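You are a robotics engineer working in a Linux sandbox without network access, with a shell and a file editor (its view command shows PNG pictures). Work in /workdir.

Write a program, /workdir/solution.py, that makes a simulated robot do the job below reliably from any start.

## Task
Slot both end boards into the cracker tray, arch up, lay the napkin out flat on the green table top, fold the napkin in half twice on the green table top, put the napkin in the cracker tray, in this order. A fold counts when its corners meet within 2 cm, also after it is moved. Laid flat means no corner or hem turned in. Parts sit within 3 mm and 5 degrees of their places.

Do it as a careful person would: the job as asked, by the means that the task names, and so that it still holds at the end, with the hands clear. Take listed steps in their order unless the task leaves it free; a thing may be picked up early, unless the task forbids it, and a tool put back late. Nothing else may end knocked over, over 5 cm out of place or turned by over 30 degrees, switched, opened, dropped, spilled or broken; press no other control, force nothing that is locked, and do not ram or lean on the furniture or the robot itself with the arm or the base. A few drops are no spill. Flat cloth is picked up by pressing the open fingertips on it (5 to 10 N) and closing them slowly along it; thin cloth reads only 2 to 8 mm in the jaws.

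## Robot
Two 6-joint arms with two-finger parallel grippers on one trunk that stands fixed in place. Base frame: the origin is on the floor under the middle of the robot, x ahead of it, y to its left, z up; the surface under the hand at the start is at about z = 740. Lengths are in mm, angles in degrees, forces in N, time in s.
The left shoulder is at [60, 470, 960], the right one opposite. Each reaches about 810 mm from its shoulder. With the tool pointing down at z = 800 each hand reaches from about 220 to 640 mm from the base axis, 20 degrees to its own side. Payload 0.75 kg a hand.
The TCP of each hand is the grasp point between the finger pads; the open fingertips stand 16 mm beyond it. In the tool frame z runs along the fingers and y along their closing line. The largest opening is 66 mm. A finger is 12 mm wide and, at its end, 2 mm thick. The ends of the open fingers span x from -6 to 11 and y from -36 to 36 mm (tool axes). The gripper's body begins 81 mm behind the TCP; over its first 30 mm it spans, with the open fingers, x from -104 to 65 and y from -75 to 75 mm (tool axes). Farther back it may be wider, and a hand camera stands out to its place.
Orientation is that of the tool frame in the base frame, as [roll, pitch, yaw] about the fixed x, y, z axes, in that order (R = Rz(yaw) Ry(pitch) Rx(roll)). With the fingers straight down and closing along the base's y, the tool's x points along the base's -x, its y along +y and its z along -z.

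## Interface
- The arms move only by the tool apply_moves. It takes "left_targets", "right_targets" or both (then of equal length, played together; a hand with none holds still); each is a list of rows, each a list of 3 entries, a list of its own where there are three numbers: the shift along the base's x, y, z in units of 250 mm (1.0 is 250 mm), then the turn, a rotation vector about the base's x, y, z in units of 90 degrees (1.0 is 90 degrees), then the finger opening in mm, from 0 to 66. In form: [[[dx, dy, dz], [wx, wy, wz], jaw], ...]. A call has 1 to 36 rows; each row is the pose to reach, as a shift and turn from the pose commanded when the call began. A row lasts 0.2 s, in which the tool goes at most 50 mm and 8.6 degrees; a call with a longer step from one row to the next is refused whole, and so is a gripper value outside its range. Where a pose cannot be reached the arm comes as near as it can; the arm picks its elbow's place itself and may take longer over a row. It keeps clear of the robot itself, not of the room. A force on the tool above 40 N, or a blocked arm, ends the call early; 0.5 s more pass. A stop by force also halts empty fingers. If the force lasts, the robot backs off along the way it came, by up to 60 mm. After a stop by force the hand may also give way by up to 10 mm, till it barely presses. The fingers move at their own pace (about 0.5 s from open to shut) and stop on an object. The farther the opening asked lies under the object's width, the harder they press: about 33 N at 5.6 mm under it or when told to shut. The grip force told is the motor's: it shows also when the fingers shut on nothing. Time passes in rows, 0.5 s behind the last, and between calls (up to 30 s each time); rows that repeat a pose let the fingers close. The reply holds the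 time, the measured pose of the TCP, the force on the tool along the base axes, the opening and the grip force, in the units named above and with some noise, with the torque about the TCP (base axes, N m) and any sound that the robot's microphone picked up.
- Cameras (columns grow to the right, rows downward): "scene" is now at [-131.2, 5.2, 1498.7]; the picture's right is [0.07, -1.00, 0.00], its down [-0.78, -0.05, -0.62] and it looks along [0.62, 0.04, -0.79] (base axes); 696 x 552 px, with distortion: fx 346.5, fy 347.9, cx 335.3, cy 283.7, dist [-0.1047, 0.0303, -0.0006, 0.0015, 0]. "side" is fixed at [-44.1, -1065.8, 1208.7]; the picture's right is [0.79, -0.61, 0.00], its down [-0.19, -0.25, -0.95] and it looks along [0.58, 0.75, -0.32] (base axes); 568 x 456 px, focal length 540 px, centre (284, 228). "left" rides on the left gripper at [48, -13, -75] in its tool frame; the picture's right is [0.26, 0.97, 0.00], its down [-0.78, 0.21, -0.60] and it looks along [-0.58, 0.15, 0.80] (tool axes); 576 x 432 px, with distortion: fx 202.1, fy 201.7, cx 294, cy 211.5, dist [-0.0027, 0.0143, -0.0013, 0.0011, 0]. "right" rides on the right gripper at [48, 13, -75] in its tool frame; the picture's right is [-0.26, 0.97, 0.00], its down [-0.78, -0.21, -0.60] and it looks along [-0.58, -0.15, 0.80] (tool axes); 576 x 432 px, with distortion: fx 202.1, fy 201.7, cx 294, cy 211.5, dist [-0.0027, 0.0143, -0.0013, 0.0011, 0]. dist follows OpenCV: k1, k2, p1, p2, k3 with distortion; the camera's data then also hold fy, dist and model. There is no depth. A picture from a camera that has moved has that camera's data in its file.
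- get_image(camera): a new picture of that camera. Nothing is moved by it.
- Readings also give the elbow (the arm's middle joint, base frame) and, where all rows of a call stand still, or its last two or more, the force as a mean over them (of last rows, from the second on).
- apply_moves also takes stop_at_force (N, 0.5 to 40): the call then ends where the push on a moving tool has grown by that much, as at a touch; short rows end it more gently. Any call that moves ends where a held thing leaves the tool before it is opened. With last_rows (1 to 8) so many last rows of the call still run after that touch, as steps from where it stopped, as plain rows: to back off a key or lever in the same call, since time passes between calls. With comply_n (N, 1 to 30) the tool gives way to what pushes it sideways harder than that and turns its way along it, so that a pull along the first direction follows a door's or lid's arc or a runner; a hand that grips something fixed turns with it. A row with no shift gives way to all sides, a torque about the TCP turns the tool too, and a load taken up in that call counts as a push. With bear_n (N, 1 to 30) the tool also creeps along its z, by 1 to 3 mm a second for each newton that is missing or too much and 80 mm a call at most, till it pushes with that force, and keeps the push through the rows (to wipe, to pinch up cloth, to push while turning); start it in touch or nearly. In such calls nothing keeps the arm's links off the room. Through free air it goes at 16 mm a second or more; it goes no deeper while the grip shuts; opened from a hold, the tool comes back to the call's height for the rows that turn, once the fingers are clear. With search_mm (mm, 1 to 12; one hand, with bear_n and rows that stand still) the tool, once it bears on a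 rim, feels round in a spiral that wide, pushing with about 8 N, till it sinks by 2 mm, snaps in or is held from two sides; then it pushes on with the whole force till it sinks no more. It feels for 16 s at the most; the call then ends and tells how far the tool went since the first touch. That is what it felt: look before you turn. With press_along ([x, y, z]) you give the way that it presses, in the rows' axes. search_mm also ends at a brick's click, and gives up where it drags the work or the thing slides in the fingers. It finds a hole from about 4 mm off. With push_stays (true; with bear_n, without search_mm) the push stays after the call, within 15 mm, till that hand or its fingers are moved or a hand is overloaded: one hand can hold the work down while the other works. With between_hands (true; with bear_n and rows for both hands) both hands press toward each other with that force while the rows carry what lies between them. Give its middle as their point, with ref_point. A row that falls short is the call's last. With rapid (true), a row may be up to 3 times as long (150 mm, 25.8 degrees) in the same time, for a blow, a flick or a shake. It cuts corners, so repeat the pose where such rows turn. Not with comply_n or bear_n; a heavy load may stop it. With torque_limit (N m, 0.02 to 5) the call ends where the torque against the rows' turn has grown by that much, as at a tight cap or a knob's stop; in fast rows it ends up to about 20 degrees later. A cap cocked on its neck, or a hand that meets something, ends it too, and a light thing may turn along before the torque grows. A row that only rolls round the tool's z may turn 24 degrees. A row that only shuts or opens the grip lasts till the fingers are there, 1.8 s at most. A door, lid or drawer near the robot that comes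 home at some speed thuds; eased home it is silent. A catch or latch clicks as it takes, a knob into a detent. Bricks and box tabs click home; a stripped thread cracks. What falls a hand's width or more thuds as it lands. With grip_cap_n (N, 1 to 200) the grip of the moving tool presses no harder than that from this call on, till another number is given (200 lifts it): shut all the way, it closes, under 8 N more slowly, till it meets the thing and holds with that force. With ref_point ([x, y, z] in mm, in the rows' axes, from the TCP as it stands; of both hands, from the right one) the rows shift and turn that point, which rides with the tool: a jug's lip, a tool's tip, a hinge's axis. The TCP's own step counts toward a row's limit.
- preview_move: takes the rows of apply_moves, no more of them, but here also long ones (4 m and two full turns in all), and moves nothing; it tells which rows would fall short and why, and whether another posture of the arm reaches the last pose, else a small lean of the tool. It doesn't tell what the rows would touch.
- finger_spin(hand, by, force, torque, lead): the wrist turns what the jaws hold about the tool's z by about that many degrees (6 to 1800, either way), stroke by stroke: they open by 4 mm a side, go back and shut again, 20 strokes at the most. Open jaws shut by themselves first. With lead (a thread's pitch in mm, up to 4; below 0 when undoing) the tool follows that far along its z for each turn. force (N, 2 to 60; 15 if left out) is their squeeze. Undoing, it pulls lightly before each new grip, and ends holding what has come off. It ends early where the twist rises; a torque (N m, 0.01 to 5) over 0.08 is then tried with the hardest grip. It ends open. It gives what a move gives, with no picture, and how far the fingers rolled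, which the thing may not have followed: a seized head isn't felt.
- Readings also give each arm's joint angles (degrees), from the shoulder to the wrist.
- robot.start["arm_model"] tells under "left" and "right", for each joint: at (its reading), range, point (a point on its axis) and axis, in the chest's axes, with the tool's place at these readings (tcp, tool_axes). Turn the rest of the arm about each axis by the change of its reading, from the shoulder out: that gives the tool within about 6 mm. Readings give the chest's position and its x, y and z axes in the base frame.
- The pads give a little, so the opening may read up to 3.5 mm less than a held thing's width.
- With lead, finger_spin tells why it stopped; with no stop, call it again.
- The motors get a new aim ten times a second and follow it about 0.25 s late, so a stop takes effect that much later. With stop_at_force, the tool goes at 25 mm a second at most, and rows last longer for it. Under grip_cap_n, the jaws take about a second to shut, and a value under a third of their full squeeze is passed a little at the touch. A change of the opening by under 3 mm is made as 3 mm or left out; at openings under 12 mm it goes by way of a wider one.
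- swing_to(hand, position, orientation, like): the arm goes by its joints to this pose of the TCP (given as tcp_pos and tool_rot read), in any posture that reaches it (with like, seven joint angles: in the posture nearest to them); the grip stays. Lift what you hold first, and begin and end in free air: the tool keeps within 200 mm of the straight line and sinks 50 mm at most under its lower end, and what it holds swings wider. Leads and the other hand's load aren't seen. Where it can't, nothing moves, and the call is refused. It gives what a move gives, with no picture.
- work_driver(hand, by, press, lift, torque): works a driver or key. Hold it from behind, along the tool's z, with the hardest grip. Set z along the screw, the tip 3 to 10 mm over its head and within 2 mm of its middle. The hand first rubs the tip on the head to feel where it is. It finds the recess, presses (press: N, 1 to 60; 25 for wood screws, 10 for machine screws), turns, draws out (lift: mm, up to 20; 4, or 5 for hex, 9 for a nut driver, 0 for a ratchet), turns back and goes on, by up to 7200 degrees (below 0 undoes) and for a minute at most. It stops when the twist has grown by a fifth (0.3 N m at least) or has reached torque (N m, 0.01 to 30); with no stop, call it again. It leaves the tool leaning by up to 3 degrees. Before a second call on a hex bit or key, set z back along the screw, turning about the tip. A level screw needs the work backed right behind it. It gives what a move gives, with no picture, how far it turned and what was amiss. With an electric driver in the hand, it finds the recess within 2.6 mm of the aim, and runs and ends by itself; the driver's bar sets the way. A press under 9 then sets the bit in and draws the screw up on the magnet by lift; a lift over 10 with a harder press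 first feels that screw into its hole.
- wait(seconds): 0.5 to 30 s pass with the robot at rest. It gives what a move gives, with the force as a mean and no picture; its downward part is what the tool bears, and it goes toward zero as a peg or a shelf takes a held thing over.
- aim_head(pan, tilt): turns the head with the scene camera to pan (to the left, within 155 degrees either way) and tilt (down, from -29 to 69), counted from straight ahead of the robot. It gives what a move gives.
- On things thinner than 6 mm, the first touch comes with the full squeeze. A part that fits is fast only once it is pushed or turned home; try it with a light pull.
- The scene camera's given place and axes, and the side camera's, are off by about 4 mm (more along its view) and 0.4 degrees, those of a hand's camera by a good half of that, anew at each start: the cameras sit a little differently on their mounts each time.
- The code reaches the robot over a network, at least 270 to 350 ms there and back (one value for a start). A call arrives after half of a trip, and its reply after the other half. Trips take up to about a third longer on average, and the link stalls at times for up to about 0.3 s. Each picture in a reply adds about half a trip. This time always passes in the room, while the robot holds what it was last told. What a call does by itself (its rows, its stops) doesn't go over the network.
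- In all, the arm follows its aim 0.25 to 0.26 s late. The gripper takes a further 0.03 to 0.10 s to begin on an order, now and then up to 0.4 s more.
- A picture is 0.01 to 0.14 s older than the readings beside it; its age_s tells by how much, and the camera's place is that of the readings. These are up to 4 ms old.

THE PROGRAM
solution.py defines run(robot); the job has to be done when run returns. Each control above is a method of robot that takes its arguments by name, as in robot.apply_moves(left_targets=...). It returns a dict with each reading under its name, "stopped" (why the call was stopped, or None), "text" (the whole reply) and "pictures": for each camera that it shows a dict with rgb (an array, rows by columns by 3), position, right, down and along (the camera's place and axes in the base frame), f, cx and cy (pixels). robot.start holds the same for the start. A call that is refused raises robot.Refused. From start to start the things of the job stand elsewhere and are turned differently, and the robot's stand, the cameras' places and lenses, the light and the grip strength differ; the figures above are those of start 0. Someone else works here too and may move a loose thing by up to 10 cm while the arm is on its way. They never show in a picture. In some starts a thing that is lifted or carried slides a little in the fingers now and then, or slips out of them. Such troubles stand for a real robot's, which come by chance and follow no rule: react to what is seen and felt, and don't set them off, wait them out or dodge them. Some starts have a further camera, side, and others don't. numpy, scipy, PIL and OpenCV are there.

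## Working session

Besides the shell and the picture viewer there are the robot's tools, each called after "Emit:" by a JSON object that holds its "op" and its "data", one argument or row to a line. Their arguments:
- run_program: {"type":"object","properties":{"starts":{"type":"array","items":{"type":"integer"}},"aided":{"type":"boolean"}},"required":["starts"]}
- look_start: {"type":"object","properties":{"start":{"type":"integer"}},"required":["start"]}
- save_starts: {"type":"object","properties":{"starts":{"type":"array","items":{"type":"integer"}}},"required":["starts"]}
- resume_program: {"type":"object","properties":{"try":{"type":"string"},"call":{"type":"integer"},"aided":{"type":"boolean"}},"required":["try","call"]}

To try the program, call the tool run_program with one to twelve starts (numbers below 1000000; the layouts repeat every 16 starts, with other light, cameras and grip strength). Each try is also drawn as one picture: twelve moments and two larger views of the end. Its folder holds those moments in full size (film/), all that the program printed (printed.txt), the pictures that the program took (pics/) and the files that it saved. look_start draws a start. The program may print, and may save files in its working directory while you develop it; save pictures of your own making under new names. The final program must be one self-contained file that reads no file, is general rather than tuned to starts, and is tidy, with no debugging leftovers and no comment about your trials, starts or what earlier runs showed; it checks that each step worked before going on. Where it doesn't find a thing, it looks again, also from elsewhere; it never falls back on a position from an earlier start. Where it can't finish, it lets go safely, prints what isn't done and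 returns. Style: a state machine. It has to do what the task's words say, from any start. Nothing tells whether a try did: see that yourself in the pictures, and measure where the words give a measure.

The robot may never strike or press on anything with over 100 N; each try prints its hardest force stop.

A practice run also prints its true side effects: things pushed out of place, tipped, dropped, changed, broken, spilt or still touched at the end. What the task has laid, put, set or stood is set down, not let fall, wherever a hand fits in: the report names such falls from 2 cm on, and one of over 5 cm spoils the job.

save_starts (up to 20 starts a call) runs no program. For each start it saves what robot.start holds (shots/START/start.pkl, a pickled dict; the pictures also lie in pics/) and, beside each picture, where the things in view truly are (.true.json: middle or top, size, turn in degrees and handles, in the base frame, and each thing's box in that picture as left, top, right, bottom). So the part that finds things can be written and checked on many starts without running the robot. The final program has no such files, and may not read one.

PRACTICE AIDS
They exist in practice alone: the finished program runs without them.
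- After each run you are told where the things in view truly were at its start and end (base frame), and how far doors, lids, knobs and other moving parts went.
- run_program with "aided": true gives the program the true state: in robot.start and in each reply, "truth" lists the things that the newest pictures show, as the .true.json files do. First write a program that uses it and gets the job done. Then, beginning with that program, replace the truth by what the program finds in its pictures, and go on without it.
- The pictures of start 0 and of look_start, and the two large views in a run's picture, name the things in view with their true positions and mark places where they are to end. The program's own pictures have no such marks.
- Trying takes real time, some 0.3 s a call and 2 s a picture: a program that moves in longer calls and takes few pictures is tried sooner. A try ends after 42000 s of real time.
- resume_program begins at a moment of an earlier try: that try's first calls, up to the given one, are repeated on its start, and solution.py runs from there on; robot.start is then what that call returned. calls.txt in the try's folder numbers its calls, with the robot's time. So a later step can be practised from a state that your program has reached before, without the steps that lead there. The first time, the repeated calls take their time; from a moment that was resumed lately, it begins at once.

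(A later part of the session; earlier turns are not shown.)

```bash
cd /workdir; cat src/j_job.py
```

```text
# ---------------------------------------------------------------- the job

class Job:
    """The state machine: each state is a method that returns the name of the next."""

    def __init__(self, robot):
        self.rig = Rig(robot)
        self.arms = self.left, self.right = self.rig.left, self.rig.right
        self.joiner, self.hands = Joiner(self.rig, self.right), Hands(self.rig)
        self.tray, self.seated, self.racked = None, [], [-1, 1]
        self.table, self.cloth, self.home, self.goal = None, None, None, None
        self.leading, self.pulled, self.open_sides = np.zeros(3), [], []
        self.slot, self.rack_moved, self.setbacks = None, pose(), {}

    def run(self):
        state = "orient"
        while state != "done":
            try:
                state = getattr(self, state)()
            except Setback as setback:
                print(f"{state}: {setback}")
                self.setbacks[state] = self.setbacks.get(state, 0) + 1
                if self.setbacks[state] > 4:
                    break

    def park(self, *arms):
        """Takes the hands up and aside, out of the scene camera's view of the table."""
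        goals = {arm: tool_pose([270, 480 if arm is self.left else -520, 1080], 180) for arm in arms}
        goals = {arm: T for arm, T in goals.items() if apart(arm.pose, T)[0] > 30}
        if goals:
            self.rig.travel(goals)

    def survey(self):
        """A picture of the table, with the tray's place brought up to date."""
        shot = self.rig.look()
        if self.tray is not None:
            tray = tray_bodies(self.tray[0].frame.world, self.seated)
            if best_fit([shot], [tray], outline=(5, 3), edge=(2, 1.5))[1] > 0.55:
                self.tray = tray
                return shot
        T = find_tray(shot, self.seated)
        if T is None:
            raise Setback("the tray is not to be seen")
        self.tray = tray_bodies(T, self.seated)
        return shot

    def orient(self):
        """Finds the tray, and calibrates both arms and all cameras on it."""
        rig, left, right = self.rig, self.left, self.right
        self.park(left, right)
        rig.call("aim_head", pan=0.0, tilt=52.0)
        self.survey()
        tray = self.tray[0].frame.world
        middle, views = tray[:3, 3] + UP * 20, []
        for group in ([(right, middle + [-80, -40, 350], 180, 8), (left, [380, 330, 1000], 90, 52)],
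                      [(right, middle + [-60, 230, 260], 90, 48)],
                      [(right, middle + [40, -120, 280], 90, 0), (left, [450, 150, 1000], 45, 50)],
                      [(right, middle + [-100, -200, 300], 230, 45), (left, [330, 20, 1000], 100, 45)]):
            rig.travel({arm: arm.nearest(viewing_pose(middle, np.array(eye), yaw, slant)) for arm, eye, yaw, slant in group})
            for arm, *_ in group:
                shot = rig.look(arm, 15, 5)
                mount = measure_mount(shot, arm)
                if fit([shot], [Body(TRAY, Frame(tray))], outline=(40, 30, 20, 10, 5)).min() > 0.5:
                    views.append((arm, arm.q.copy(), shot, mount))
        self.park(left, right)
        self.tray = tray_bodies(calibrate(rig, rig.look(), views, tray), ())
        return "fetch_board"

    def fetch_board(self):
        """Takes the nearest board out of the rack."""
        self.park(self.right)
        shot = self.survey()
        rack = find_rack(shot, self.racked, self.tray)
        if rack is None:
            raise Setback("the rack is not to be seen")
        self.slot = self.free_slots(rack[0].frame.world)[0]
        rack = self.joiner.take(rack, *plan_fetch(self.right, rack, self.tray, self.slot), self.tray)
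        table = Table(shot, self.tray[0].frame.world)
        move, T = plan_pull(self.right, rack, self.joiner.grip, self.tray, table, self.rack_moved)
        if not np.allclose(move, pose()):
            self.joiner.pull(T)
            self.rack_moved = self.rack_moved @ move
        self.racked = self.racked[1:]
        self.joiner.lift()
        return "seat_board"

    def free_slots(self, rack):
        """The empty slots, the one farther from the rack first."""
        tray = self.tray[0].frame.world
        return sorted({-1, 1} - set(self.seated), key=lambda side: -apart(tray @ slot_pose(side), rack)[0])

    def seat_board(self):
        """Slots the board in the hand into the tray."""
        if self.setbacks.get("seat_board"):
            self.survey()
        ways = ways_to_seat(self.right, self.right.pose, self.joiner.grip, self.tray, self.slot)
        if not ways:
            raise Setback("the slot is out of reach")
        tray = self.joiner.seat(self.tray, ways[0][1], self.seated)
        self.seated.append(self.slot)
        self.tray = tray_bodies(tray[0].frame.world, self.seated)
        return "fetch_board" if self.racked else "spread"

    def view_napkin(self):
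        self.park(*self.arms)
        self.table = Table(self.survey(), self.tray[0].frame.world)
        if self.table.cloth is None:
            raise Setback("the napkin is not to be seen")
        self.cloth = Cloth(self.table)
        return self.table, self.cloth

    def spread(self):
        """Looks at the napkin and decides how to get it flat."""
        table, cloth = self.view_napkin()
        self.home, self.open_sides = free_middle(table), []
        if cloth.flaws(table.near) < 1 + 0.15 * len(self.pulled):
            return "fold"
        if cloth.nearly_open and len(self.pulled) < 3:
            return "smooth"
        self.goal = self.home
        return "drag" if np.linalg.norm(cloth.middle - self.home) > 130 else "hang"

    def drag(self):
        """Slides the napkin over the table by its foremost part, which also loosens a heap."""
        strokes = plan_drag(self.table, self.cloth, self.arms, self.goal)
        if strokes is None:
            raise Setback("the napkin is out of reach")
        self.hands.draw(strokes)
        self.leading = np.zeros(3)
        return "spread"

    def hang(self):
        """Lifts the napkin by the ends of its most hem-like edge, stretches it and lays it out."""
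        margin = CORNER_INSET + 5 * self.setbacks.get("hang", 0) % 15
        plan = plan_hang(self.table, self.cloth, self.arms, self.home, self.leading, margin)
        if plan is None:
            self.goal = self.home + [0, 220, 0]
            return "drag"
        poses, way = plan
        self.hands.take(poses)
        paths = plan_lift(self.table, self.pair(), self.home)
        if paths is None:
            raise Setback("the napkin cannot be lifted")
        self.hands.follow(paths, speed=130, hold=2)
        self.hands.stretch(self.left, self.right)
        lay, paths = plan_opening(self.table, self.pair(), self.home, way)
        self.hands.lay_out(paths, lay.travel)
        self.leading, self.pulled = lay.travel, []
        return "spread"

    def smooth(self):
        """Pulls the hem straight that needs it most, with the fingertips on its two corners."""
        plan = plan_smoothing(self.table, self.cloth, self.arms, self.pulled)
        if plan is None:
            return "hang"
        self.hands.draw(plan[0])
        self.pulled.append(plan[1])
        return "spread"

    def set_down(self):
        """Lays what the hands still hold of the napkin on the free middle of the table."""
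        holding = [arm for arm in self.arms if holds_cloth(arm)]
        if holding and max(arm.tip[2] for arm in holding) > TABLE_Z + 70:
            self.park(*(arm for arm in self.arms if arm not in holding))
            middle, paths = np.mean([arm.tip for arm in holding], axis=0), None
            for reach in (1.0, 0.5, 0.0):
                first, last = self.home + [90 * reach, 0, middle[2] - TABLE_Z], self.home + [-110 * reach, 0, 10]
                paths = paths or self.table.carry({arm: arm.pose for arm in holding}, [
                    {arm: (arm.tip + first + part * (last - first) - middle, tool_yaw(arm.pose)) for arm in holding}
                    for part in (0.0, 0.5, 1.0)])
            self.rig.move(paths or {arm: arm.nearest(shifted(arm.pose, UP * (TABLE_Z + 70 - middle[2]))) for arm in holding},
                          speed=110)
        low = [arm for arm in self.arms if arm in holding or arm.tip[2] < TABLE_Z + 30]
        if low:
            self.hands.release(low)
        return "spread"

    def pair(self):
        return Pair({arm: arm.pose for arm in self.arms})

    def fold(self):
        """Pinches the napkin's middle line at both ends, lifts it and lays the doubled cloth down."""
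        open_side = self.open_sides[0] if self.open_sides else None
        poses, lay, paths = plan_fold(self.table, self.arms, self.cloth.corners, open_side)
        self.hands.take(poses)
        self.hands.lay_fold(paths, lay.travel)
        self.open_sides = [rot_z(lay.line - Pair(poses).line) @ side for side in self.open_sides] + [-lay.travel]
        return "check_fold"

    def check_fold(self):
        self.view_napkin()
        return "fold" if len(self.open_sides) < 2 else "stow"

    def stow(self):
        """Carries the folded napkin by the corner where its four corners lie, and lays it in the tray."""
        cloth = self.cloth
        k = np.argmax(cloth.corners @ sum(self.open_sides))
        T, lay, paths = plan_stowing(self.table, self.right, cloth.corners[k],
                                     unit(cloth.corners[k - 2] - cloth.corners[k]), self.tray[0].frame.world)
        self.hands.take({self.right: T})
        self.hands.lay_out(paths, lay.travel)
        return "inspect"

    def inspect(self):
        self.park(*self.arms)
        self.survey()
        return "done"


def run(robot):
    Job(robot).run()
```

```bash
cd /workdir; cat src/i_hands.py
```

```text
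# ---------------------------------------------------------------- handling cloth

PINCH_FORCE, THINNEST_CLOTH, THICKEST_CLOTH, HEM_DIP = 12.0, 1.0, 16.0, 5.0


def holds_cloth(arm):
    return arm.jaw == 0 and THINNEST_CLOTH < arm.gap <= THICKEST_CLOTH


class Hands:
    """What the fingers do with cloth."""

    def __init__(self, rig):
        self.rig = rig

    def approach(self, poses, jaw):
        self.rig.travel({arm: shifted(T, UP * 45) for arm, T in poses.items()}, jaw=jaw, height=860)
        self.rig.move({arm: shifted(T, UP * (arm.floor + 12)) for arm, T in poses.items()}, speed=120)
        self.rig.move({arm: shifted(T, UP * (arm.floor + 3)) for arm, T in poses.items()}, speed=50)

    def feel_floor(self, arms):
        """Notes the height at which the fingertips read when they bear on the table."""
        for arm in arms:
            edge = apply(arm.pose, box([-1.0, 9.4], [0.0], [TIP]))[:, 2].min() - TABLE_Z - 0.5
            arm.floor = float(np.clip(edge, -7.0, arm.floor + 4.0))

    def bear(self, rows, force):
        """Bears on the table through rows of (pose, opening) for each arm."""
        return self.rig.play({arm: [(arm.joints(T), jaw) for T, jaw in steps] for arm, steps in rows.items()},
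                             bear_n=force, press_along=DOWN)

    @staticmethod
    def righted(arm, angle):
        """The arm's pose, tipped by as much of this angle as a row and the arm's reach allow."""
        poses = (tipped(arm.pose, part * np.clip(angle, -7, 7)) for part in (1.0, 0.7, 0.4))
        return next((T for T in poses if arm.slack(T) > 0), arm.pose)

    def pinch(self, arms, gap, force):
        """Bears on the cloth with both open fingertips alike and shuts them; returns the arms that hold nothing."""
        self.bear({arm: [(arm.pose, gap)] * 3 for arm in arms}, force)
        level = {arm: self.righted(arm, -1.3 * tilt_of(arm.pose)) for arm in arms}
        self.bear({arm: [(T, gap)] * 3 + [(T, 0.0)] for arm, T in level.items()}, force)
        if any(arm.gap > THICKEST_CLOTH for arm in arms):
            self.bear({arm: [(arm.pose, 0.0)] for arm in arms}, force)
        self.feel_floor(arms)
        return [arm for arm in arms if not holds_cloth(arm)]

    def take(self, poses):
        """Pinches the cloth with these poses and lifts it a little; a hand that misses tries once more."""
        self.approach(poses, PINCH_GAP)
        empty = self.pinch(poses, PINCH_GAP, PINCH_FORCE)
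        if empty:
            self.bear({arm: [(arm.pose, PINCH_GAP + 8)] for arm in empty}, 6)
            empty = self.pinch(empty, PINCH_GAP + 8, PINCH_FORCE + 4)
        if empty:
            self.unpinch(poses)
            raise Setback("the fingers did not get hold of the napkin")
        self.follow({arm: [shifted(arm.pose, UP * 30 + (arm.tip - tip_of(T)) * [1, 1, 0])] for arm, T in poses.items()}, speed=80)

    def follow(self, paths, first=0, last=None, **options):
        """Moves along a stretch of planned paths with the cloth in the fingers."""
        reply = self.rig.move({arm: path[first:last] for arm, path in paths.items()}, **options)
        if not all(map(holds_cloth, paths)):
            raise Setback("the napkin slipped from the fingers")
        if reply["stopped"] or any(apart(arm.pose, path[first:last][-1])[0] > 40 for arm, path in paths.items()):
            raise Setback("the hands fell short with the napkin")

    def lay_fold(self, paths, travel):
        """Lifts cloth by its fold line, lets it come to rest, lays it down and lets go."""
        self.follow(paths, 0, -4, speed=130, hold=3)
        self.follow(paths, -4, None, speed=110)
        self.release(paths, 14 * travel)

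    def lay_out(self, paths, travel):
        """Lays down cloth that hangs from near its leading end, and draws that straight with the leading fingertips."""
        self.follow(paths, 0, -6, speed=130, hold=3)
        self.follow(paths, -6, -3, speed=110)
        self.follow(paths, -3, -1, speed=60)
        self.bear({arm: [(arm.pose, 0.0)] * 2 for arm in paths}, 4)
        rows = {}
        for arm, (*_, down, end) in paths.items():
            first = self.righted(arm, -HEM_DIP * np.sign(down[:3, 1] @ travel) - tilt_of(arm.pose))
            end = shifted(end, UP * (tip_of(first) - tip_of(end))[2])
            last = next((T for T in [tipped(end, tilt_of(first) - tilt_of(end))] if arm.slack(T) > 0), end)
            rows[arm] = [(first, 0.0)] + [(blend(first, last, part), DRAW_GAP) for part in (0, 0.25, 0.5, 0.75, 1, 1)]
        self.bear(rows, 4)
        self.rise(paths)

    def stretch(self, moving, holding):
        """Draws one hand away from the other until the cloth between them is taut."""
        pair = Pair({arm: arm.pose for arm in (moving, holding)})
        outward = pair.outward(moving)
        if pair.span < WHOLE_SPAN - 20:
            self.rig.move({moving: [shifted(moving.pose, outward * step) for step in (-8, 3)]}, speed=50, hold=1)
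            self.rig.move({moving: shifted(moving.pose, outward * (WHOLE_SPAN - pair.span))}, speed=25, stop_at_force=5)
        if not (holds_cloth(moving) and holds_cloth(holding)):
            raise Setback("the napkin slipped from the fingers")

    def rise(self, arms, sweep=(0.0, 0.0, 0.0)):
        self.rig.move({arm: [arm.nearest(shifted(arm.pose, np.add(sweep, UP * height))) for height in (6, 70)]
                       for arm in arms}, speed=110)

    def release(self, arms, sweep=(0.0, 0.0, 0.0)):
        """Opens the fingers a little and draws them off the cloth."""
        self.rig.grip(arms, 16.0)
        self.rise(arms, sweep)

    def unpinch(self, arms):
        """Opens the fingers on the table, so that they smooth out what they had drawn up, and lifts them."""
        self.bear({arm: [(arm.pose, 0.0)] * 2 + [(arm.pose, PINCH_GAP)] for arm in arms}, 5)
        self.rise(arms)

    def draw(self, strokes):
        """Sets the fingertips on the cloth and slides it along the table: for each arm a first pose and a shift."""
        self.approach({arm: first for arm, (first, _) in strokes.items()}, STROKE_GAP)
        self.bear({arm: [(arm.pose, STROKE_GAP)] * 2 for arm in strokes}, 4)
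        self.rig.move({arm: shifted(arm.pose, shift) for arm, (_, shift) in strokes.items()},
                      speed=100, hold=1, bear_n=4, press_along=DOWN)
        self.rise(strokes)
```

```bash
cd /workdir; cat src/h_plans.py
```

```text
# ---------------------------------------------------------------- plans for the napkin

CORNER_INSET, HEM_INSET, HEMS_INSET, CREASE_INSET, STACK_INSET = 15.0, 13.0, 16.0, 22.0, 21.0
WHOLE_HANG, HALF_HANG, STACK_HANG, WHOLE_SPAN = 290.0, 155.0, 180.0, 298.0
DRAW_GAP, HEM_DRAW, HEM_LEAD = 36.0, 40.0, 35.0


class Lay:
    """A way to lay down cloth that hangs from the hands: they come down while they draw it along the table."""

    def __init__(self, end, line, way, run):
        self.end, self.line, self.way, self.run = np.array([end[0], end[1], TABLE_Z]), line, way, run
        self.across, self.travel = heading(line), heading(line + 90 * way)

    def rectangle(self, width, length):
        """Points round the patch of table that reaches back from the hands' last place."""
        u, v = np.meshgrid(np.linspace(-length, 0, 13), np.linspace(-width / 2, width / 2, 13))
        rim = (np.abs(v) == width / 2) | (u == 0) | (u == -length)
        return self.end + u[rim, None] * self.travel + v[rim, None] * self.across

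    def descent(self, length, low):
        """Marks (way still to go, height) for the point between the hands, from hanging free to this low one."""
        first, second = np.array([[self.run, length + 12], [self.run - 45, length - 18]])
        return [first, second, (second + low) / 2, low]

    def fold_course(self):
        return self.places(self.descent(HALF_HANG, (max(self.run - 1.3 * HALF_HANG - 30, 12), 15)) + [(0, 6)])

    def hem_course(self, length=WHOLE_HANG, lead=HEM_LEAD, draw=HEM_DRAW):
        """For cloth held near its leading end: the hands set it down short of its place and then draw it on."""
        return self.places(self.descent(length, (lead + draw - 4, 20)) + [(lead + draw, 3), (lead, 3)])

    def places(self, marks):
        return [self.end - back * self.travel + UP * height for back, height in marks]


class Pair:
    """Two hands that hold cloth between them, and how each is turned to the line from right to left."""

    def __init__(self, poses, ease=2.0):
        self.poses, self.ease = poses, ease
        left, right = (tip_of(T) for _, T in sorted(poses.items(), key=lambda item: item[0].name))
        self.middle, self.line, self.span = (left + right) / 2, bearing(left - right), np.linalg.norm((left - right)[:2])

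    def station(self, middle, line=None):
        swing = 0.0 if line is None else wrap(line - self.line)
        half = heading(self.line + swing) * (self.span - self.ease) / 2
        return {arm: (middle + (half if arm.name == "left" else -half) + UP * arm.floor, tool_yaw(T) + swing)
                for arm, T in self.poses.items()}

    def outward(self, arm):
        return heading(self.line) * (1 if arm.name == "left" else -1)


def strain(lay, span, height, lead=0.0):
    """A cost that grows as the hands get toward the end of their reach in a lay."""
    cost = 0.0
    for middle, easy in ((lay.end - lead * lay.travel, 640), (lay.end - lay.run * lay.travel, 770 - 0.15 * height)):
        for name, sign in (("left", 0.5), ("right", -0.5)):
            cost += (max(math.dist((middle + sign * span * lay.across)[:2], SHOULDER[name][:2]) - easy, 0) / 35) ** 2
    return cost


def pinch_strain(name, point, ridge):
    """A rough cost of an arm's reach for a pinch whose ridge runs in this direction."""
    x, y = (point - SHOULDER[name])[:2]
    along, across = abs(x * ridge[0] + y * ridge[1]), x * ridge[1] - y * ridge[0]
    return (max(math.hypot(max(along - 110, 0), across) - 550, 0) / 12) ** 2


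def lays(table, width, length, lines, ways, runs, overhang):
    """(cost, lay) of the lays that leave cloth of this size on the free table; overhang is the mm that cost 1."""
    ends = np.stack(np.meshgrid(np.arange(230, 700, 10.0), np.arange(-130, 300, 12.0), [0.0]), axis=-1).reshape(-1, 1, 3)
    front = max(table.near, NEAREST_TOUCH - 12)
    for line, way in itertools.product(lines, ways):
        shape = Lay((0, 0), line, way, 0)
        near, over = table.crowding(ends + shape.rectangle(width, length), 12, front + 8)
        costs = near / 6 + over / overhang + table.crowding(ends + shape.rectangle(width, 1), 0, front + 20)[1]
        swept = [table.crowding(ends + shape.rectangle(width, run), 4, PLATFORM_X + 22) for run in runs]
        swept = np.array([(near + over) / 10 + (max(runs) - run) / 35 for (near, over), run in zip(swept, runs)])
        costs = costs + swept.min(axis=0)
        for k in np.flatnonzero(costs < costs.min() + 6):
            yield costs[k], Lay(ends[k, 0], line, way, runs[swept[:, k].argmin()])


def best_lay(table, pair, ranked, course_of, outlook=lambda lay: 0.0, lift=True, twist=0.0):
    """The best (cost, lay, paths) of the first few (cost, lay) that are unlike each other; outlook adds a cost."""
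    plans, tried = [], []
    for cost, lay in sorted(ranked, key=lambda item: item[0]):
        if len(tried) >= 30 or plans and (len(tried) >= 8 or min(plan[0] for plan in plans) < cost + 0.6):
            break
        if any(np.linalg.norm(lay.end - other.end) + 100 * np.linalg.norm(lay.travel - other.travel) < 22 for other in tried):
            continue
        tried.append(lay)
        ahead, course = outlook(lay), course_of(lay)
        top = np.array([pair.middle[0], pair.middle[1], course[0][2]])
        stations = [pair.station(pair.middle + UP * 30), pair.station(top)] if lift else []
        stations.append(pair.station((top + course[0]) / 2 + UP * 15, pair.line + wrap(lay.line - pair.line) / 2))
        stations += [pair.station(place, lay.line) for place in course]
        paths = ahead < np.inf and table.carry(pair.poses, stations, twist)
        if paths:
            plans.append((cost + ahead + 0.7 * sum(askew(path[-1]) for path in paths.values()), lay, paths))
    return min(plans, key=lambda plan: plan[0], default=None)


def free_middle(table):
    """The middle of the place where the napkin has most room to lie open within both arms' reach."""
    def cost(item):
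        return item[0] + (np.linalg.norm(item[1].end - [400 + SIDE / 2, 50, TABLE_Z]) / 50) ** 2

    lay = min(lays(table, SIDE + 20, SIDE, [90], [-1], [SIDE], 6), key=cost)[1]
    return lay.end - SIDE / 2 * lay.travel


def openings(table, home, way, span):
    """(cost, lay) of the lays that spread the whole napkin, toward the robot (way 1) or away from it."""
    return [(cost + (np.linalg.norm(lay.end - SIDE / 2 * lay.travel - home) / 45) ** 2
             + ((lay.line - 90) / 25) ** 2 + strain(lay, span, WHOLE_HANG, HEM_LEAD), lay)
            for cost, lay in lays(table, SIDE + 10, SIDE, (70, 80, 90, 100, 110), [way], (360, 385, 410), 8)]


def hem_first(table, paths, travel):
    """The paths of a hem course with the fingers pointing ahead while they come down, so that the hem lands ahead."""
    def pointing(arm, T):
        ahead = math.degrees(math.asin(T[:3, 2] @ travel))
        turned = (about_tips(T, np.cross(travel, UP) * max(lean - ahead, 0)) for lean in (26, 18, 10))
        return next((P for P in turned if arm.slack(P) > 3 and table.admits(P, 2)), T)

    return {arm: path[:-3] + [pointing(arm, T) for T in path[-3:-1]] + path[-2:] for arm, path in paths.items()}


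def plan_opening(table, pair, home, way):
    """(lay, paths) that lay hanging cloth out open, in this way if it can be."""
    for way in (way, -way):
        plan = best_lay(table, pair, openings(table, home, way, pair.span), Lay.hem_course, lift=False, twist=36)
        if plan:
            return plan[1], hem_first(table, plan[2], plan[1].travel)
    raise Setback("there is no room to lay the napkin out")


def plan_lift(table, pair, home):
    """Paths that lift held cloth off the table, with the hands side by side over its free middle; or None."""
    top = np.array([min(home[0], 420), min(home[1], 90), TABLE_Z + SIDE + 30])
    swing = wrap(90 - pair.line)
    return table.carry(pair.poses, [pair.station(pair.middle + UP * 30)] + [
        pair.station(pair.middle + (top - pair.middle) * [part ** 2, part ** 2, part], pair.line + swing * part ** 2)
        for part in (0.45, 0.75, 1.0)])


def edge_grasps(table, cloth, arms, a, b, margin):
    """(cost, poses) to pinch the cloth at both ends of a stretch of its outline, for either order of the hands."""
    ends, found = [], []
    for tip, along in ((a, unit(b - a)), (b, unit(a - b))):
        spots = [(cloth.spot(tip, bearing(along) + 90 + skew, PINCH_GAP, margin), skew) for skew in (0, -15, 15, -30, 30, -50, 50)]
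        ends.append((tip, along, [(spot, skew) for spot, skew in spots if spot is not None]))
    for order in (ends, ends[::-1]):
        if order[0][1][1] < 0.3:
            found.append(best_together({arm: [
                (0.5 * cost + (abs(skew) / 25) ** 1.5 + max(np.linalg.norm(spot - tip) - 44, 0) / 15, T) for spot, skew in spots
                for cost, T in table.stances(arm, spot, bearing(along) + 90 + skew)]
                for arm, (tip, along, spots) in zip(arms, order)}, PINCH_GAP))
    return [grasp for grasp in found if grasp and Pair(grasp[1]).span > 110]


def plan_hang(table, cloth, arms, home, leading, margin):
    """(poses, way to lay) for the best edge to lift the napkin by; or None."""
    lay_cost = {way: min(cost for cost, _ in openings(table, home, way, WHOLE_SPAN)) for way in (1, -1)}
    plans = []
    for cost, a, b in cloth.edges(leading)[:8]:
        if plans and cost > min(plan[0] for plan in plans) - 0.3:
            break
        for effort, poses in edge_grasps(table, cloth, arms, a, b, margin):
            pair = Pair(poses)
            way = 1 if np.cross(b - a, UP) @ heading(pair.line + 90) > 0 else -1
            if plan_lift(table, pair, home):
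                plans.append((cost + 0.4 * effort + 0.15 * (lay_cost[way] - min(lay_cost.values())), poses, way))
    return min(plans, key=lambda plan: plan[0])[1:] if plans else None


def plan_drag(table, cloth, arms, goal):
    """{arm: (first pose, shift)} for a stroke that slides the napkin toward a goal by its foremost part; or None."""
    shift, options = goal - cloth.middle, []
    inner = cloth.points[table.chart.value(cloth.depth, cloth.points) > 16]
    for arm, ahead in itertools.product(arms, (200, 50, 0) if len(inner) else ()):
        start = inner[np.linalg.norm(inner - cloth.middle - ahead * unit(shift), axis=1).argmin()]
        for part in (1.0, 0.8, 0.6):
            found = table.strokes(arm, start, start + part * shift)
            options += [(cost + 10 * (1 - part) + (200 - ahead) / 150, {arm: (T, part * shift)}) for cost, T in found]
            if found:
                break
    return min(options, key=lambda option: option[0])[1] if options else None


def hem_pull(table, cloth, arms, hem):
    """(cost, strokes) that pull a hem straight and out to where it belongs, or None."""
    a, b, c, d = np.roll(cloth.corners, -hem, axis=0)
    peaks, along = np.roll(cloth.peaks, -hem, axis=0)[:2], unit(b - a + c - d)
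    outward = np.cross(along, UP)
    starts = [cloth.spot(peak, 0, 0, 13) for peak in peaks]
    goals = (c + d) / 2 + SIDE * outward + np.outer([-1, 1], along) * (SIDE / 2 + 3)
    least = np.max((peaks - goals) @ outward)
    for extra in (28, 18, 8, -4, -20, -40):
        ends = goals + outward * max(extra, least)
        shifts, found = ends - peaks, []
        if table.at(table.berth, ends).min() < 4 or ends[:, 0].min() < table.near + 4:
            continue
        for order in ([0, 1], [1, 0]):
            if unit(starts[order[0]] - starts[order[1]])[1] > -0.3:
                choice = best_together({arm: table.strokes(arm, starts[k], starts[k] + shifts[k])
                                        for arm, k in zip(arms, order)}, STROKE_GAP)
                if choice:
                    found.append((choice[0] + (28 - extra) / 10, {arm: (choice[1][arm], shifts[k]) for arm, k in zip(arms, order)}))
        if found:
            return min(found, key=lambda option: option[0])
    return None


def plan_smoothing(table, cloth, arms, pulled):
    """(strokes, outward direction) for the hem that most needs pulling, given the directions pulled so far; or None."""
    plans = []
    for hem in range(4):
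        a, b, c, d = np.roll(cloth.peaks, -hem, axis=0)
        outward = unit(a + b - c - d)
        pull = hem_pull(table, cloth, arms, hem)
        if pull and max(np.linalg.norm(shift) for _, shift in pull[1].values()) > 10:
            drawn = sum(shift @ outward for _, shift in pull[1].values())
            gain = (1.5 * max(SIDE - math.dist(a, b), 0) + cloth.ragged[hem] + 0.4 * abs(cloth.skew)
                    + 0.5 * min(max(2 * SIDE - math.dist(a, d) - math.dist(b, c), 0), 0.6 * drawn))
            plans.append((pull[0] - gain * 0.35 ** sum(outward @ old > 0.7 for old in pulled), pull[1], outward))
    return min(plans, key=lambda plan: plan[0])[1:] if plans else None


def fold_grasp(table, arms, ends, insets, skews=(0, -12, 12, -24, 24)):
    """The best (cost, poses) to pinch a fold line this far inside its two ends, or None."""
    found = []
    for order in ([0, 1], [1, 0]):
        inward = unit(ends[order[1]] - ends[order[0]])
        if inward[1] < 0.3:
            found.append(best_together({arm: [(cost + (skew / 15) ** 2, T) for skew in skews for cost, T in table.stances(
                arm, ends[k] + sign * inward * (insets[k] + PINCH_GAP / 2 * math.sin(math.radians(abs(skew)))),
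                bearing(inward) + 90 + skew)] for arm, k, sign in zip(arms, order, (1, -1))}, PINCH_GAP))
    return min((f for f in found if f), key=lambda f: f[0], default=None)


def stack_grasps(table, arm, corner, inward):
    """(cost, pose) to pinch the folded napkin at the corner where its four corners lie."""
    found, tip = [], corner + inward * math.sqrt(2) * STACK_INSET
    for skew in (0, -22, 22, -45, 45):
        point = tip + heading(bearing(inward) + skew) * PINCH_GAP / 2
        found += [(cost + abs(skew) / 25, T) for cost, T in table.stances(arm, point, bearing(inward) + skew)]
    return sorted(found, key=lambda option: option[0])


def next_fold(table, arms, lay, roughly):
    """The cost of pinching the napkin for its second fold after this lay."""
    ends = np.array([lay.end + 12 * lay.travel, lay.end - HALF_HANG * lay.travel])
    if roughly:
        return min(pinch_strain("left", left, lay.travel) + pinch_strain("right", right, lay.travel)
                   for left, right in (ends, ends[::-1]) if left[1] > right[1] - 45)
    grasp = fold_grasp(table, arms, ends, (CREASE_INSET, HEMS_INSET), (0,))
    return 0.4 * grasp[0] if grasp else np.inf


def next_carry(table, arm, lay, side, roughly):
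    """The cost of pinching the napkin's four corners after this lay, with the first fold's hems to this side."""
    corner, inward = lay.end - HALF_HANG * lay.travel + side * lay.across * SIDE / 4, unit(lay.travel - side * lay.across)
    if roughly:
        return pinch_strain(arm.name, corner + 50 * inward, np.cross(inward, UP)) / 4
    grasps = stack_grasps(table, arm, corner, inward)
    return 0.4 * grasps[0][0] if grasps else np.inf


def plan_fold(table, arms, corners, open_side):
    """(grasp poses, lay, paths) that halve the napkin; open_side is where the hems of a first fold lie, or None."""
    middles, second = (corners + np.roll(corners, -1, axis=0)) / 2, open_side is not None
    choices = sorted((middles[[0, 2]], middles[[1, 3]]), key=lambda ends: np.linalg.norm(ends[0] - ends[1]))
    if second:
        grasps = [fold_grasp(table, arms, sorted(choices[0], key=lambda end: end @ open_side), (CREASE_INSET, HEMS_INSET))]
    else:
        grasps = [fold_grasp(table, arms, ends, (HEM_INSET, HEM_INSET)) for ends in choices]
    for _, poses in sorted(filter(None, grasps), key=lambda grasp: grasp[0]):
        pair = Pair(poses, ease=10.0)

        def outlook(lay, roughly=False):
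            if second:
                return next_carry(table, arms[1], lay, np.sign(open_side @ heading(pair.line)), roughly)
            return next_fold(table, arms, lay, roughly)

        lines = [line for line in pair.line + np.arange(-90, 91, 15) if -10 < wrap(line - 90) + 90 < 190]
        goal = np.array([400, 20, TABLE_Z] if second else [430, 75, TABLE_Z])
        ranked = [(cost + (np.linalg.norm(lay.end - 70 * lay.travel - goal) / 70) ** 2 + strain(lay, pair.span, HALF_HANG)
                   + (wrap(lay.line - pair.line) / 50) ** 2 + outlook(lay, True), lay)
                  for cost, lay in lays(table, pair.span + 30, HALF_HANG + 8, lines, (1, -1), (200, 225, 250), 1)]
        plan = best_lay(table, pair, ranked, Lay.fold_course, outlook)
        if plan:
            return poses, plan[1], plan[2]
    raise Setback("there is no way to fold the napkin where it lies")


def plan_stowing(table, arm, corner, inward, tray):
    """(grasp pose, lay, paths) that carry the folded napkin by a corner and lay it along a diagonal of the tray."""
    plans, high = [], TABLE_Z + LOW_THINGS + STACK_HANG + 50
    for cost, T in stack_grasps(table, arm, corner, inward)[:12:3]:
        start = tip_of(T)
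        for diagonal in yaw_of(tray) + np.array([45, 135, 225, 315]):
            lay = Lay(tray[:3, 3] + heading(diagonal) * (SIDE / 2 / math.sqrt(2) + 5), diagonal - 90, 1, SIDE / math.sqrt(2) + 24)
            course = [place + UP * TRAY_FLOOR for place in lay.hem_course(STACK_HANG, math.sqrt(2) * STACK_INSET + DRAW_GAP / 2, 22)]
            over = np.array([course[0][0], course[0][1], high])
            top = np.array([start[0], start[1], high]) + inward * 60
            swing = wrap(diagonal + 180 - bearing(inward))
            for swing in (swing, swing - 360 * np.sign(swing))[:1 + (abs(swing) > 120)]:
                marks = [(start + UP * 30, 0), (top, 0)] + [(top + part * (over - top), part) for part in (0.33, 0.67, 1)]
                paths = table.carry({arm: T}, [{arm: (place + UP * arm.floor, tool_yaw(T) + part * swing)}
                                               for place, part in marks + [(place, 1) for place in course]], 20)
                if paths:
                    last = paths[arm][-1]
                    plans.append((cost + abs(swing) / 120 + 8 * (1 + last[2, 2]) + 2 * askew(last), T, lay, paths))
    if not plans:
        raise Setback("there is no way to take the napkin to the tray")
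    _, T, lay, paths = min(plans, key=lambda plan: plan[0])
    return T, lay, hem_first(table, paths, lay.travel)
```

```bash
cd /workdir; cat src/c_robot.py src/e_reach.py
```

```text
# ---------------------------------------------------------------- the robot

class Setback(Exception):
    """A step did not work out; the state machine looks again and decides what to do."""


JOINT_AXES = (2, 1, 1, 2, 1, 2)
PAD_X = 4.2
CAMERA_AT = np.array([48.0, 0.0, -75.0])
BLADE = np.vstack([box([-1.0, 9.4], [0.0, 0.8], [TIP]),
                   [[-17.2, 4.4, -30], [22.5, 4.4, -30], [-13.0, 20.0, -30], [17.4, 23.5, -30]]])
FINGER_COVER = [np.vstack([box([-1, 10], [0, 2], [TIP]), box([-25], [6, 12], [-54]),
                           box([22], [4, 24], [-32]), box([24], [4, 30], [-62])]),
                np.vstack([box([-25, 22], [6, 58], [-70, -40]), box([31], [8, 44], [-70, -46])])]
HAND_COVER = [box([-35, 65], [-78, 78], [-125, -68]), box([-110, 40], [-35, 35], [-215, -100])]


def command_for(q, side):
    """What the soft joints must be told so as to stand at q, on this side (-1 to 1) of their dead bands."""
    upper = rot_y(q[1])
    fore = upper @ rot_y(q[2])
    levers = np.array([upper[0] @ UPPER_ARM, FOREARM * fore[0, 2],
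                       WRIST_TO_TCP * (fore @ rot_z(q[3]) @ rot_y(q[4]))[0, 2]]) / FOREARM
    shoulder, elbow = levers @ [1.0, 0.7, 0.3], levers @ [0.0, 1.0, 0.45]
    return q - [0, shoulder, 0.68 * elbow, 0, 0, 0] + side * [0.25, 0.18 + 0.43 * abs(shoulder), 0.5, 0.15, 0.22, 0.2]


def finger_parts(parts, gap):
    return [(part + [0, gap / 2, 0]) * [1, side, 1] for side in (1, -1) for part in parts]


def tool_pose(point, yaw, lean=0.0, toward=None):
    """The tool with its x toward the bearing yaw and its fingers leaning toward another (or the same) bearing."""
    toward = yaw if toward is None else toward
    return pose(point, turn(-heading(toward + 90) * lean) @ rot_z(yaw + 180) @ rot_y(180))


def tool_yaw(T):
    """The yaw that tool_pose was given for this pose."""
    axis = np.cross(T[:3, 2], -UP)
    return yaw_of(turn(unit(axis) * math.degrees(math.acos(np.clip(-T[2, 2], -1, 1)))) @ T[:3, :3])


def viewing_pose(target, eye, yaw, slant=0.0):
    """The tool with its camera at eye and the target this many degrees off the fingers' line, toward the tool's -x."""
    start = tool_pose((0, 0, 0), yaw, -slant, yaw + 180)[:3, :3]
    have, want = start @ rot_y(-slant)[:, 2], unit(np.asarray(target) - eye)
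    rotation = turn(unit(np.cross(have, want)) * math.degrees(math.acos(np.clip(have @ want, -1, 1)))) @ start
    return pose(eye - rotation @ CAMERA_AT, rotation)


def camera_pose(picture):
    u, _, v = np.linalg.svd(np.column_stack([picture["right"], picture["down"], picture["along"]]))
    return pose(picture["position"], u @ v)


class Arm:
    """One arm: its readings, and what is known about the errors in them."""

    def __init__(self, name, reply):
        self.name, self.jaw = name, 66.0
        self.offsets, self.mount = np.zeros(6), np.eye(4)
        self.side, self.floor = np.zeros(6), 0.0
        self.read(reply)

    def read(self, reply):
        rotation = Rotation.from_euler("xyz", reply[self.name + "_tool_rot"], degrees=True).as_matrix()
        self.reading = pose(reply[self.name + "_tcp_pos"], rotation)
        self.gap, self.force = reply[self.name + "_finger_gap"], np.array(reply[self.name + "_force"], float)
        told = np.delete(reply[self.name + "_joint angles"], 2) * ([-1, 1, 1, -1, 1, -1] if self.name == "left" else 1)
        exact = joints_for(self.name, self.reading)
        self.q = exact if exact is not None and np.abs(exact - told).max() < 1.5 else told

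    @property
    def pose(self):
        return forward(self.name, self.q + self.offsets)

    @property
    def tip(self):
        return apply(self.pose, [PAD_X, 0, TIP])

    def joints(self, T):
        q = joints_for(self.name, T)
        if q is None:
            raise Setback(f"a pose is out of the {self.name} arm's reach")
        return q - self.offsets

    def slack(self, T):
        """Degrees left to the nearest joint's end or the wrist's straight posture; below 0 out of reach."""
        q = joints_for(self.name, T)
        if q is None:
            return -90.0
        q = q - self.offsets
        return min(np.min(q - JOINT_LOW), np.min(JOINT_HIGH - q), q[4] - 8.0)

    def nearest(self, T):
        """This pose, leaning outward as much as it takes to bring it within reach."""
        axis = -heading(bearing(T[:3, 3] - SHOULDER[self.name]) + 90)
        leaning = (pose(T[:3, 3], turn(axis * lean) @ T[:3, :3]) for lean in (0, 4, 8, -8, 14, -14, 22, 32))
        return next((P for P in leaning if self.slack(P) > 1), T)

    def route(self, A, B):
        """Poses from A to B that turn about the vertical, the way that the wrist allows."""
        a, b = self.joints(A), self.joints(B)
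        likely = (b - a) @ [1, 0, 0, -0.5, 0, -1]
        swing, poses = likely + wrap(tool_yaw(B) - tool_yaw(A) - likely), [A]
        for part in (0.2, 0.4, 0.6, 0.8):
            T = blend(A @ pose(rotation=A[:3, :3].T @ rot_z(part * swing) @ A[:3, :3]),
                      B @ pose(rotation=B[:3, :3].T @ rot_z((part - 1) * swing) @ B[:3, :3]), part)
            inward, plain = heading(bearing(SHOULDER[self.name] - T[:3, 3])), a + part * (b - a)
            nearer = (shifted(T, inward * step) for step in (0, 15, 30, 60, 90))
            poses.append(next((P for P in nearer if self.slack(P) > 1 and np.abs(self.joints(P) - plain).max() < 60),
                              forward(self.name, plain + self.offsets)))
        return poses + [B]

    def covers(self):
        """Convex hulls round the arm's links, in the base frame."""
        q = self.q + self.offsets
        upper = pose(SHOULDER[self.name], rot_z(q[0]) @ rot_y(q[1]))
        fore = upper @ pose(UPPER_ARM, rot_y(q[2]))
        return ([apply(upper, box([-35, 35], [-55, 55], [-60, 330])),
                 apply(fore, box([-35, 35], [-50, 50], [-90, 130])), apply(fore, box([-38, 38], [-35, 35], [130, 330]))]
                + [apply(self.pose, part) for part in HAND_COVER + finger_parts(FINGER_COVER, self.gap)])


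class Rig:
    """Moves the arms to true poses and takes pictures with calibrated cameras."""

    def __init__(self, robot):
        self.robot = robot
        self.left, self.right = Arm("left", robot.start), Arm("right", robot.start)
        self.head_error, self.head_doubt = np.eye(4), (5.0, 0.4)

    def call(self, control, **arguments):
        try:
            reply = getattr(self.robot, control)(**arguments)
        except self.robot.Refused as refusal:
            raise Setback(f"{control} was refused: {refusal}") from None
        if "left_tcp_pos" in reply:
            self.left.read(reply)
            self.right.read(reply)
        return reply

    def look(self, arm=None, shift=1.0, twist=0.4):
        """A picture from an arm's camera, or from the scene camera."""
        name = "scene" if arm is None else arm.name
        picture = self.call("get_image", camera=name)["pictures"][name]
        if arm is None:
            shot = Shot(picture, Frame(camera_pose(picture) @ self.head_error, Play(*self.head_doubt)))
        else:
            hand = Frame(arm.pose, Play(shift, twist))
            shot = Shot(picture, Frame(inverse(arm.reading) @ camera_pose(picture) @ arm.mount, parent=hand))
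            shot.hand = hand
            for part in finger_parts(FINGER_COVER, arm.gap):
                shot.hide(apply(arm.pose, part), 3)
        for other in (self.left, self.right):
            for part in other.covers() if other is not arm else ():
                shot.hide(part, 2)
        shot.trim_hidden()
        return shot

    def play(self, tracks, **options):
        """Runs one call of rows (joint angles, opening) per arm, each joint led through its dead band."""
        arguments, sides = {}, {}
        for arm, rows in tracks.items():
            start, side, last, targets = forward(arm.name, command_for(arm.q, arm.side)), arm.side, arm.q, []
            for q, jaw in rows:
                push = np.clip(np.abs(q - last) / 0.08 - 0.5, 0, 1)
                side, last = side + push * (np.sign(q - last) - side), np.where(push > 0, q, last)
                T = forward(arm.name, command_for(q, side))
                targets.append([((T[:3, 3] - start[:3, 3]) / 250).tolist(),
                                (turn_vector(T[:3, :3] @ start[:3, :3].T) / 90).tolist(), float(jaw)])
            arguments[arm.name + "_targets"], sides[arm], arm.jaw = targets, side, rows[-1][1]
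        reply = self.call("apply_moves", **arguments, **options)
        for arm, side in sides.items():
            arm.side = side
        return reply

    def run_joints(self, tracks, **options):
        count = len(next(iter(tracks.values())))
        for first in range(0, count, 36):
            reply = self.play({arm: rows[first:first + 36] for arm, rows in tracks.items()}, **options)
            if reply["stopped"]:
                break
        return reply

    def move(self, paths, jaw=None, speed=170.0, hold=0, by_joints=False, **options):
        """Moves arms together along paths of true poses, at this many mm a second at most."""
        paths = {arm: [arm.pose] + (path if isinstance(path, list) else [path]) for arm, path in paths.items()}
        tracks = {arm: [] for arm in paths}
        for leg in range(1, len(next(iter(paths.values())))):
            curves = {arm: self.curve(arm, *path[leg - 1:leg + 1], by_joints) for arm, path in paths.items()}
            count = max(self.row_count(arm, curve, speed) for arm, curve in curves.items())
            for arm, curve in curves.items():
                opening = arm.jaw if jaw is None else jaw.get(arm, arm.jaw) if isinstance(jaw, dict) else jaw
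                tracks[arm] += [(curve((k + 1) / count), opening) for k in range(count)]
        return self.run_joints({arm: rows + rows[-1:] * hold for arm, rows in tracks.items()}, **options)

    @staticmethod
    def curve(arm, A, B, by_joints):
        if by_joints:
            a, b = arm.joints(A), arm.joints(B)
            return lambda part: a + part * (b - a)
        return lambda part: arm.joints(blend(A, B, part))

    @staticmethod
    def row_count(arm, curve, speed):
        poses = [forward(arm.name, curve(part)) for part in np.linspace(0, 1, 7)]
        length, angle = 6 * np.max([apart(a, b) for a, b in zip(poses, poses[1:])], axis=0)
        return max(math.ceil(length / min(speed * 0.2, 36.0)), math.ceil(angle / 6.2), 1)

    def settle(self, goals, within=1.5, tries=2):
        """Corrects the arms until they stand this close to their goals."""
        for _ in range(tries):
            off = {arm: T for arm, T in goals.items() if np.dot(apart(arm.pose, T), [1.0, 1.5]) > within}
            if off:
                self.move(off, speed=80)

    def travel(self, goals, jaw=None, height=900.0):
        """Takes arms to poses by way of a safe height."""
        paths = {}
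        for arm, goal in goals.items():
            paths[arm] = arm.route(*(self.raised(arm, T, height) for T in (arm.pose, goal))) + [goal]
        reply = self.move(paths, jaw, by_joints=True)
        for arm, goal in goals.items():
            if reply["stopped"] or apart(arm.pose, goal)[0] > 30:
                raise Setback(f"the {arm.name} arm did not arrive")

    @staticmethod
    def raised(arm, T, height):
        for part in (1.0, 0.75, 0.5, 0.25):
            higher = shifted(T, UP * part * max(height - T[2, 3], 0))
            if arm.slack(higher) > 0:
                return higher
        return T

    def grip(self, arms, jaw, **options):
        """Opens or shuts the fingers where the hands stand."""
        return self.play({arm: [(arm.q, jaw)] * 2 for arm in arms}, **options)


# ---------------------------------------------------------------- the table at one look, and where the hands can go

PLATFORM_X, PLATFORM_TOP, NEAREST_TOUCH, LOW_THINGS = 176.0, 828.0, 230.0, 68.0
DOWN = [0.0, 0.0, -1.0]
PINCH_GAP, STROKE_GAP = 46.0, 12.0


def tip_pose(point, yaw, lean=0.0, toward=None):
    """Like tool_pose, for the point between the fingertips."""
    return tool_pose(point, yaw, lean, toward) @ pose([-PAD_X, 0, -TIP])


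def touch_pose(point, yaw, lean, toward, gap):
    """Like tool_pose, for the lowest part of the fingertips."""
    rotation = tool_pose((0, 0, 0), yaw, lean, toward)[:3, :3]
    ends = box([-1.0, 9.4], [-gap / 2, gap / 2], [TIP]) @ rotation.T
    return pose(point - ends[ends[:, 2] < ends[:, 2].min() + 0.3].mean(axis=0), rotation)


def tip_of(T):
    return apply(T, [PAD_X, 0, TIP])


def tilt_of(T):
    """By how many degrees the fingertip on the tool's +y side stands higher than the other."""
    return math.degrees(math.asin(T[2, 1]))


def about_tips(T, swing):
    """The pose turned about its fingertips by a rotation vector."""
    return pose(tip_of(T) + turn(swing) @ (T[:3, 3] - tip_of(T)), turn(swing) @ T[:3, :3])


def tipped(T, angle):
    """The pose with its tilt grown by this angle."""
    return about_tips(T, unit(np.cross(T[:3, 1], UP)) * angle)


def hand_points(gap):
    """Points on the outside of the hand behind the fingertips, in the tool's axes."""
    half, carriers = gap / 2, min(gap / 2 + 56, 75)
    return np.vstack([box([-8, 16], [-half - 11, half + 11], [-5]), box([-17, 23], [-half - 24, half + 24], [-30]),
                      box([-25, 31], [-carriers, 0, carriers], [-48]), box([70], [-25, 0, 25], [-72, -110]),
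                      box([-35, 15, 62], [-76, -38, 0, 38, 76], [-78, -110]),
                      box([-106, -70], [-35, 0, 35], [-92, -130, -170, -215])])


def depth_in(mask):
    """For each cell, how many cells it lies inside the mask; below 0 outside."""
    return ndimage.distance_transform_edt(mask) - ndimage.distance_transform_edt(~mask)


def cloth_mask(shot, chart, z, allowed):
    """The chart's cells that the gingham covers: its yellow checks and what is not green round them."""
    pixels = chart.pixels(shot, z)
    red, yellow, light = (shot.sample(image, pixels) for image in (shot.red, shot.yellow, shot.light))
    other = (red > 0.095) & (red < 0.42) & (light * np.exp(red) > 0.8) & shot.clear(pixels) & allowed
    checks = other & (yellow > 0.3)
    pale = other & (red < 0.24) & (light > 0.7)
    near = 18 / chart.cell
    other = grown(grown(other, 2), -2)
    parts = patches(grown(checks & grown(pale, near), 1.9 * near) & grown(other, -2))
    if not parts:
        return None
    core = max(parts, key=lambda part: np.sum(part & checks))
    if np.sum(core & checks) * chart.cell ** 2 < 250:
        return None
    return ndimage.binary_fill_holes(grown(core, 3) & other)


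class Table:
    """The table top in a picture of the scene camera: the napkin, the free space and the height of all else."""

    def __init__(self, shot, tray):
        self.chart = chart = Chart((60, 960), (-760, 760), 2.0)
        green, top = table_region(shot, chart)
        pixels = chart.pixels(shot, TABLE_Z)
        light, self.yellow = shot.sample(shot.light, pixels), shot.sample(shot.yellow, pixels)
        self.red = shot.sample(shot.rgb[..., 0], pixels) / shot.table_rgb[0]
        lit = (green & (light > 0.8)).sum(axis=1)
        self.near = chart.x[np.argmax(lit > 0.45 * np.maximum(green.sum(axis=1), 200)), 0]
        top &= chart.x >= self.near
        rim = apply(tray, box([-127, 127], [-130, 130], [0, 45]))
        beside = ~chart.polygon(np.vstack([rim, shot.on_level(shot.pixels(rim))]))
        self.cloth = cloth_mask(shot, chart, TABLE_Z + 1, grown(top, 12) & beside)
        free = green | ~shot.clear(pixels) | (False if self.cloth is None else grown(self.cloth, 4))
        free = grown(grown(free, 4), -4) & beside & top
        front = (chart.x < self.near + 8) & (chart.y < chart.y[top].max() - 10)
        self.berth = chart.cell * depth_in(free | front & beside)
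        depth = chart.cell * ndimage.distance_transform_edt(~(free | front))
        paper = grown(grown(~free & (self.yellow < -0.09) & (light > 0.85), -3), 24)
        height = np.where(paper | ~top, np.minimum(3.3 * depth, 280), np.minimum(8 * depth, LOW_THINGS))
        height[~beside] = LOW_THINGS
        height[chart.polygon(apply(tray, box([-112, 112], [-107, 107], [0])))] = TRAY_FLOOR
        height[chart.x < PLATFORM_X] = PLATFORM_TOP - TABLE_Z
        self.height = TABLE_Z + ndimage.maximum_filter(height, 7)

    def at(self, image, points):
        cells = np.clip(self.chart.cells(points).round().astype(int), 0, np.array(image.shape) - 1)
        return image[cells[..., 0], cells[..., 1]]

    def admits(self, T, gap):
        """Whether a hand at this pose keeps clear of the table and of what stands on it."""
        points = apply(T, hand_points(gap))
        return np.all(points[:, 2] > self.at(self.height, points) + 4)

    def crowding(self, points, margin, front):
        """By how many mm each set of points comes too near to other things, and reaches over this front line."""
        return (np.maximum(margin - self.at(self.berth, points).min(axis=-1), 0),
                np.maximum(front - points[..., 0].min(axis=-1), 0))

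    def bears(self, arm, T, gap):
        """The arm's slack for setting the fingertips down in this pose; below 0 if it cannot."""
        if tip_of(T)[0] < max(NEAREST_TOUCH, self.near + 4):
            return -1.0
        slack = min(arm.slack(T), arm.slack(shifted(T, UP * 45))) - 3
        return slack if slack < 0 or self.admits(T, gap) else -1.0

    def stances(self, arm, point, along):
        """(cost, pose) for both open fingertips on the table about a point, closing along a bearing."""
        found = []
        for yaw, lean in itertools.product((along + 90, along - 90), range(-40, 41, 5)):
            T = touch_pose(np.array([point[0], point[1], TABLE_Z]), yaw, lean, yaw, PINCH_GAP)
            slack = self.bears(arm, T, PINCH_GAP)
            if slack > 0:
                roll = max(abs(arm.joints(T)[5]) - 100, 0) / 50
                found.append(((lean / 25) ** 2 + max(11 - slack, 0) / 6 + roll ** 2, T))
        return found

    def holds(self, arm, point, yaw, last, twist):
        """(cost, pose) for the shut fingertips at a point in the air, coming from the last pose."""
        found, outward = [], bearing(np.asarray(point) - SHOULDER[arm.name])
        roll, low = arm.joints(last)[5], point[2] < TABLE_Z + 25
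        leans = [(0, 0, 0)] + [(0, lean, outward + side) for lean in range(8, 81, 8)
                               for side in (0, -35, 35, -70, 70, -120, 120, 180) if abs(side) < 60 or lean < 40]
        leans += [(off, lean, yaw + off + side) for lean in range(6, 49, 6) for side in (0, 180)
                  for off in ({0, -twist, twist, -twist / 2, twist / 2} if low else (0,))]
        for off, lean, toward in leans:
            T = tip_pose(point, yaw + off, lean, toward)
            slack = arm.slack(T)
            if slack > 4 and abs(arm.joints(T)[5] - roll) < 120 and self.admits(T, PINCH_GAP if low else 12):
                found.append((lean / 30 + abs(off) / 40 + apart(T, last)[1] / 60 + max(14 - slack, 0) / 4
                              + 2 * (low and askew(T)), T))
        return found

    def carry(self, start, stations, twist=0.0):
        """Paths of poses from the start poses through stations (per arm: fingertip point and yaw), or None."""
        paths, last = {arm: [] for arm in start}, start
        for station in stations:
            found = best_together({arm: self.holds(arm, *station[arm], last[arm], twist) for arm in start}, 12)
            if found is None or any(arm.slack(blend(last[arm], T, part)) < 1
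                                    for arm, T in found[1].items() for part in (0.25, 0.5, 0.75)):
                return None
            last = found[1]
            for arm, T in last.items():
                paths[arm].append(T)
        return paths

    def strokes(self, arm, start, end):
        """(cost, first pose) for fingertips that slide over the table from one point to another."""
        found = []
        outward = bearing(max(start - SHOULDER[arm.name], end - SHOULDER[arm.name], key=np.linalg.norm))
        for off, lean, side in itertools.product((0, -40, 40, -80, 80), range(0, 55, 9), (0, -45, 45, 180)):
            first = touch_pose(start, outward + 180 + off, lean, outward + side, STROKE_GAP)
            slack = self.bears(arm, shifted(first, end - start), STROKE_GAP) if lean or not side else -1.0
            for part in (0, 0.5):
                slack = slack if slack < 0 else min(slack, self.bears(arm, shifted(first, part * (end - start)), STROKE_GAP))
            if slack > 0:
                found.append(((lean / 25) ** 2 + (off / 90) ** 2 + max(11 - slack, 0) / 6, first))
        return found


def askew(T):
    return abs(tilt_of(T)) > 0.6


def hands_apart(poses, gap):
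    if len(poses) < 2:
        return True
    return (math.dist(*(apply(T, [0, 0, -WRIST_TO_TCP]) for T in poses)) > 185
            and spatial.distance.cdist(*(apply(T, hand_points(gap)) for T in poses)).min() > 34)


def best_together(options, gap):
    """The cheapest (cost, pose per arm) of each arm's options with which the hands keep apart, or None."""
    lists = [sorted(found, key=lambda option: option[0])[:24] for found in options.values()]
    for choice in sorted(itertools.product(*lists), key=lambda choice: sum(option[0] for option in choice)):
        if hands_apart([option[1] for option in choice], gap):
            return sum(option[0] for option in choice), {arm: option[1] for arm, option in zip(options, choice)}
    return None
```

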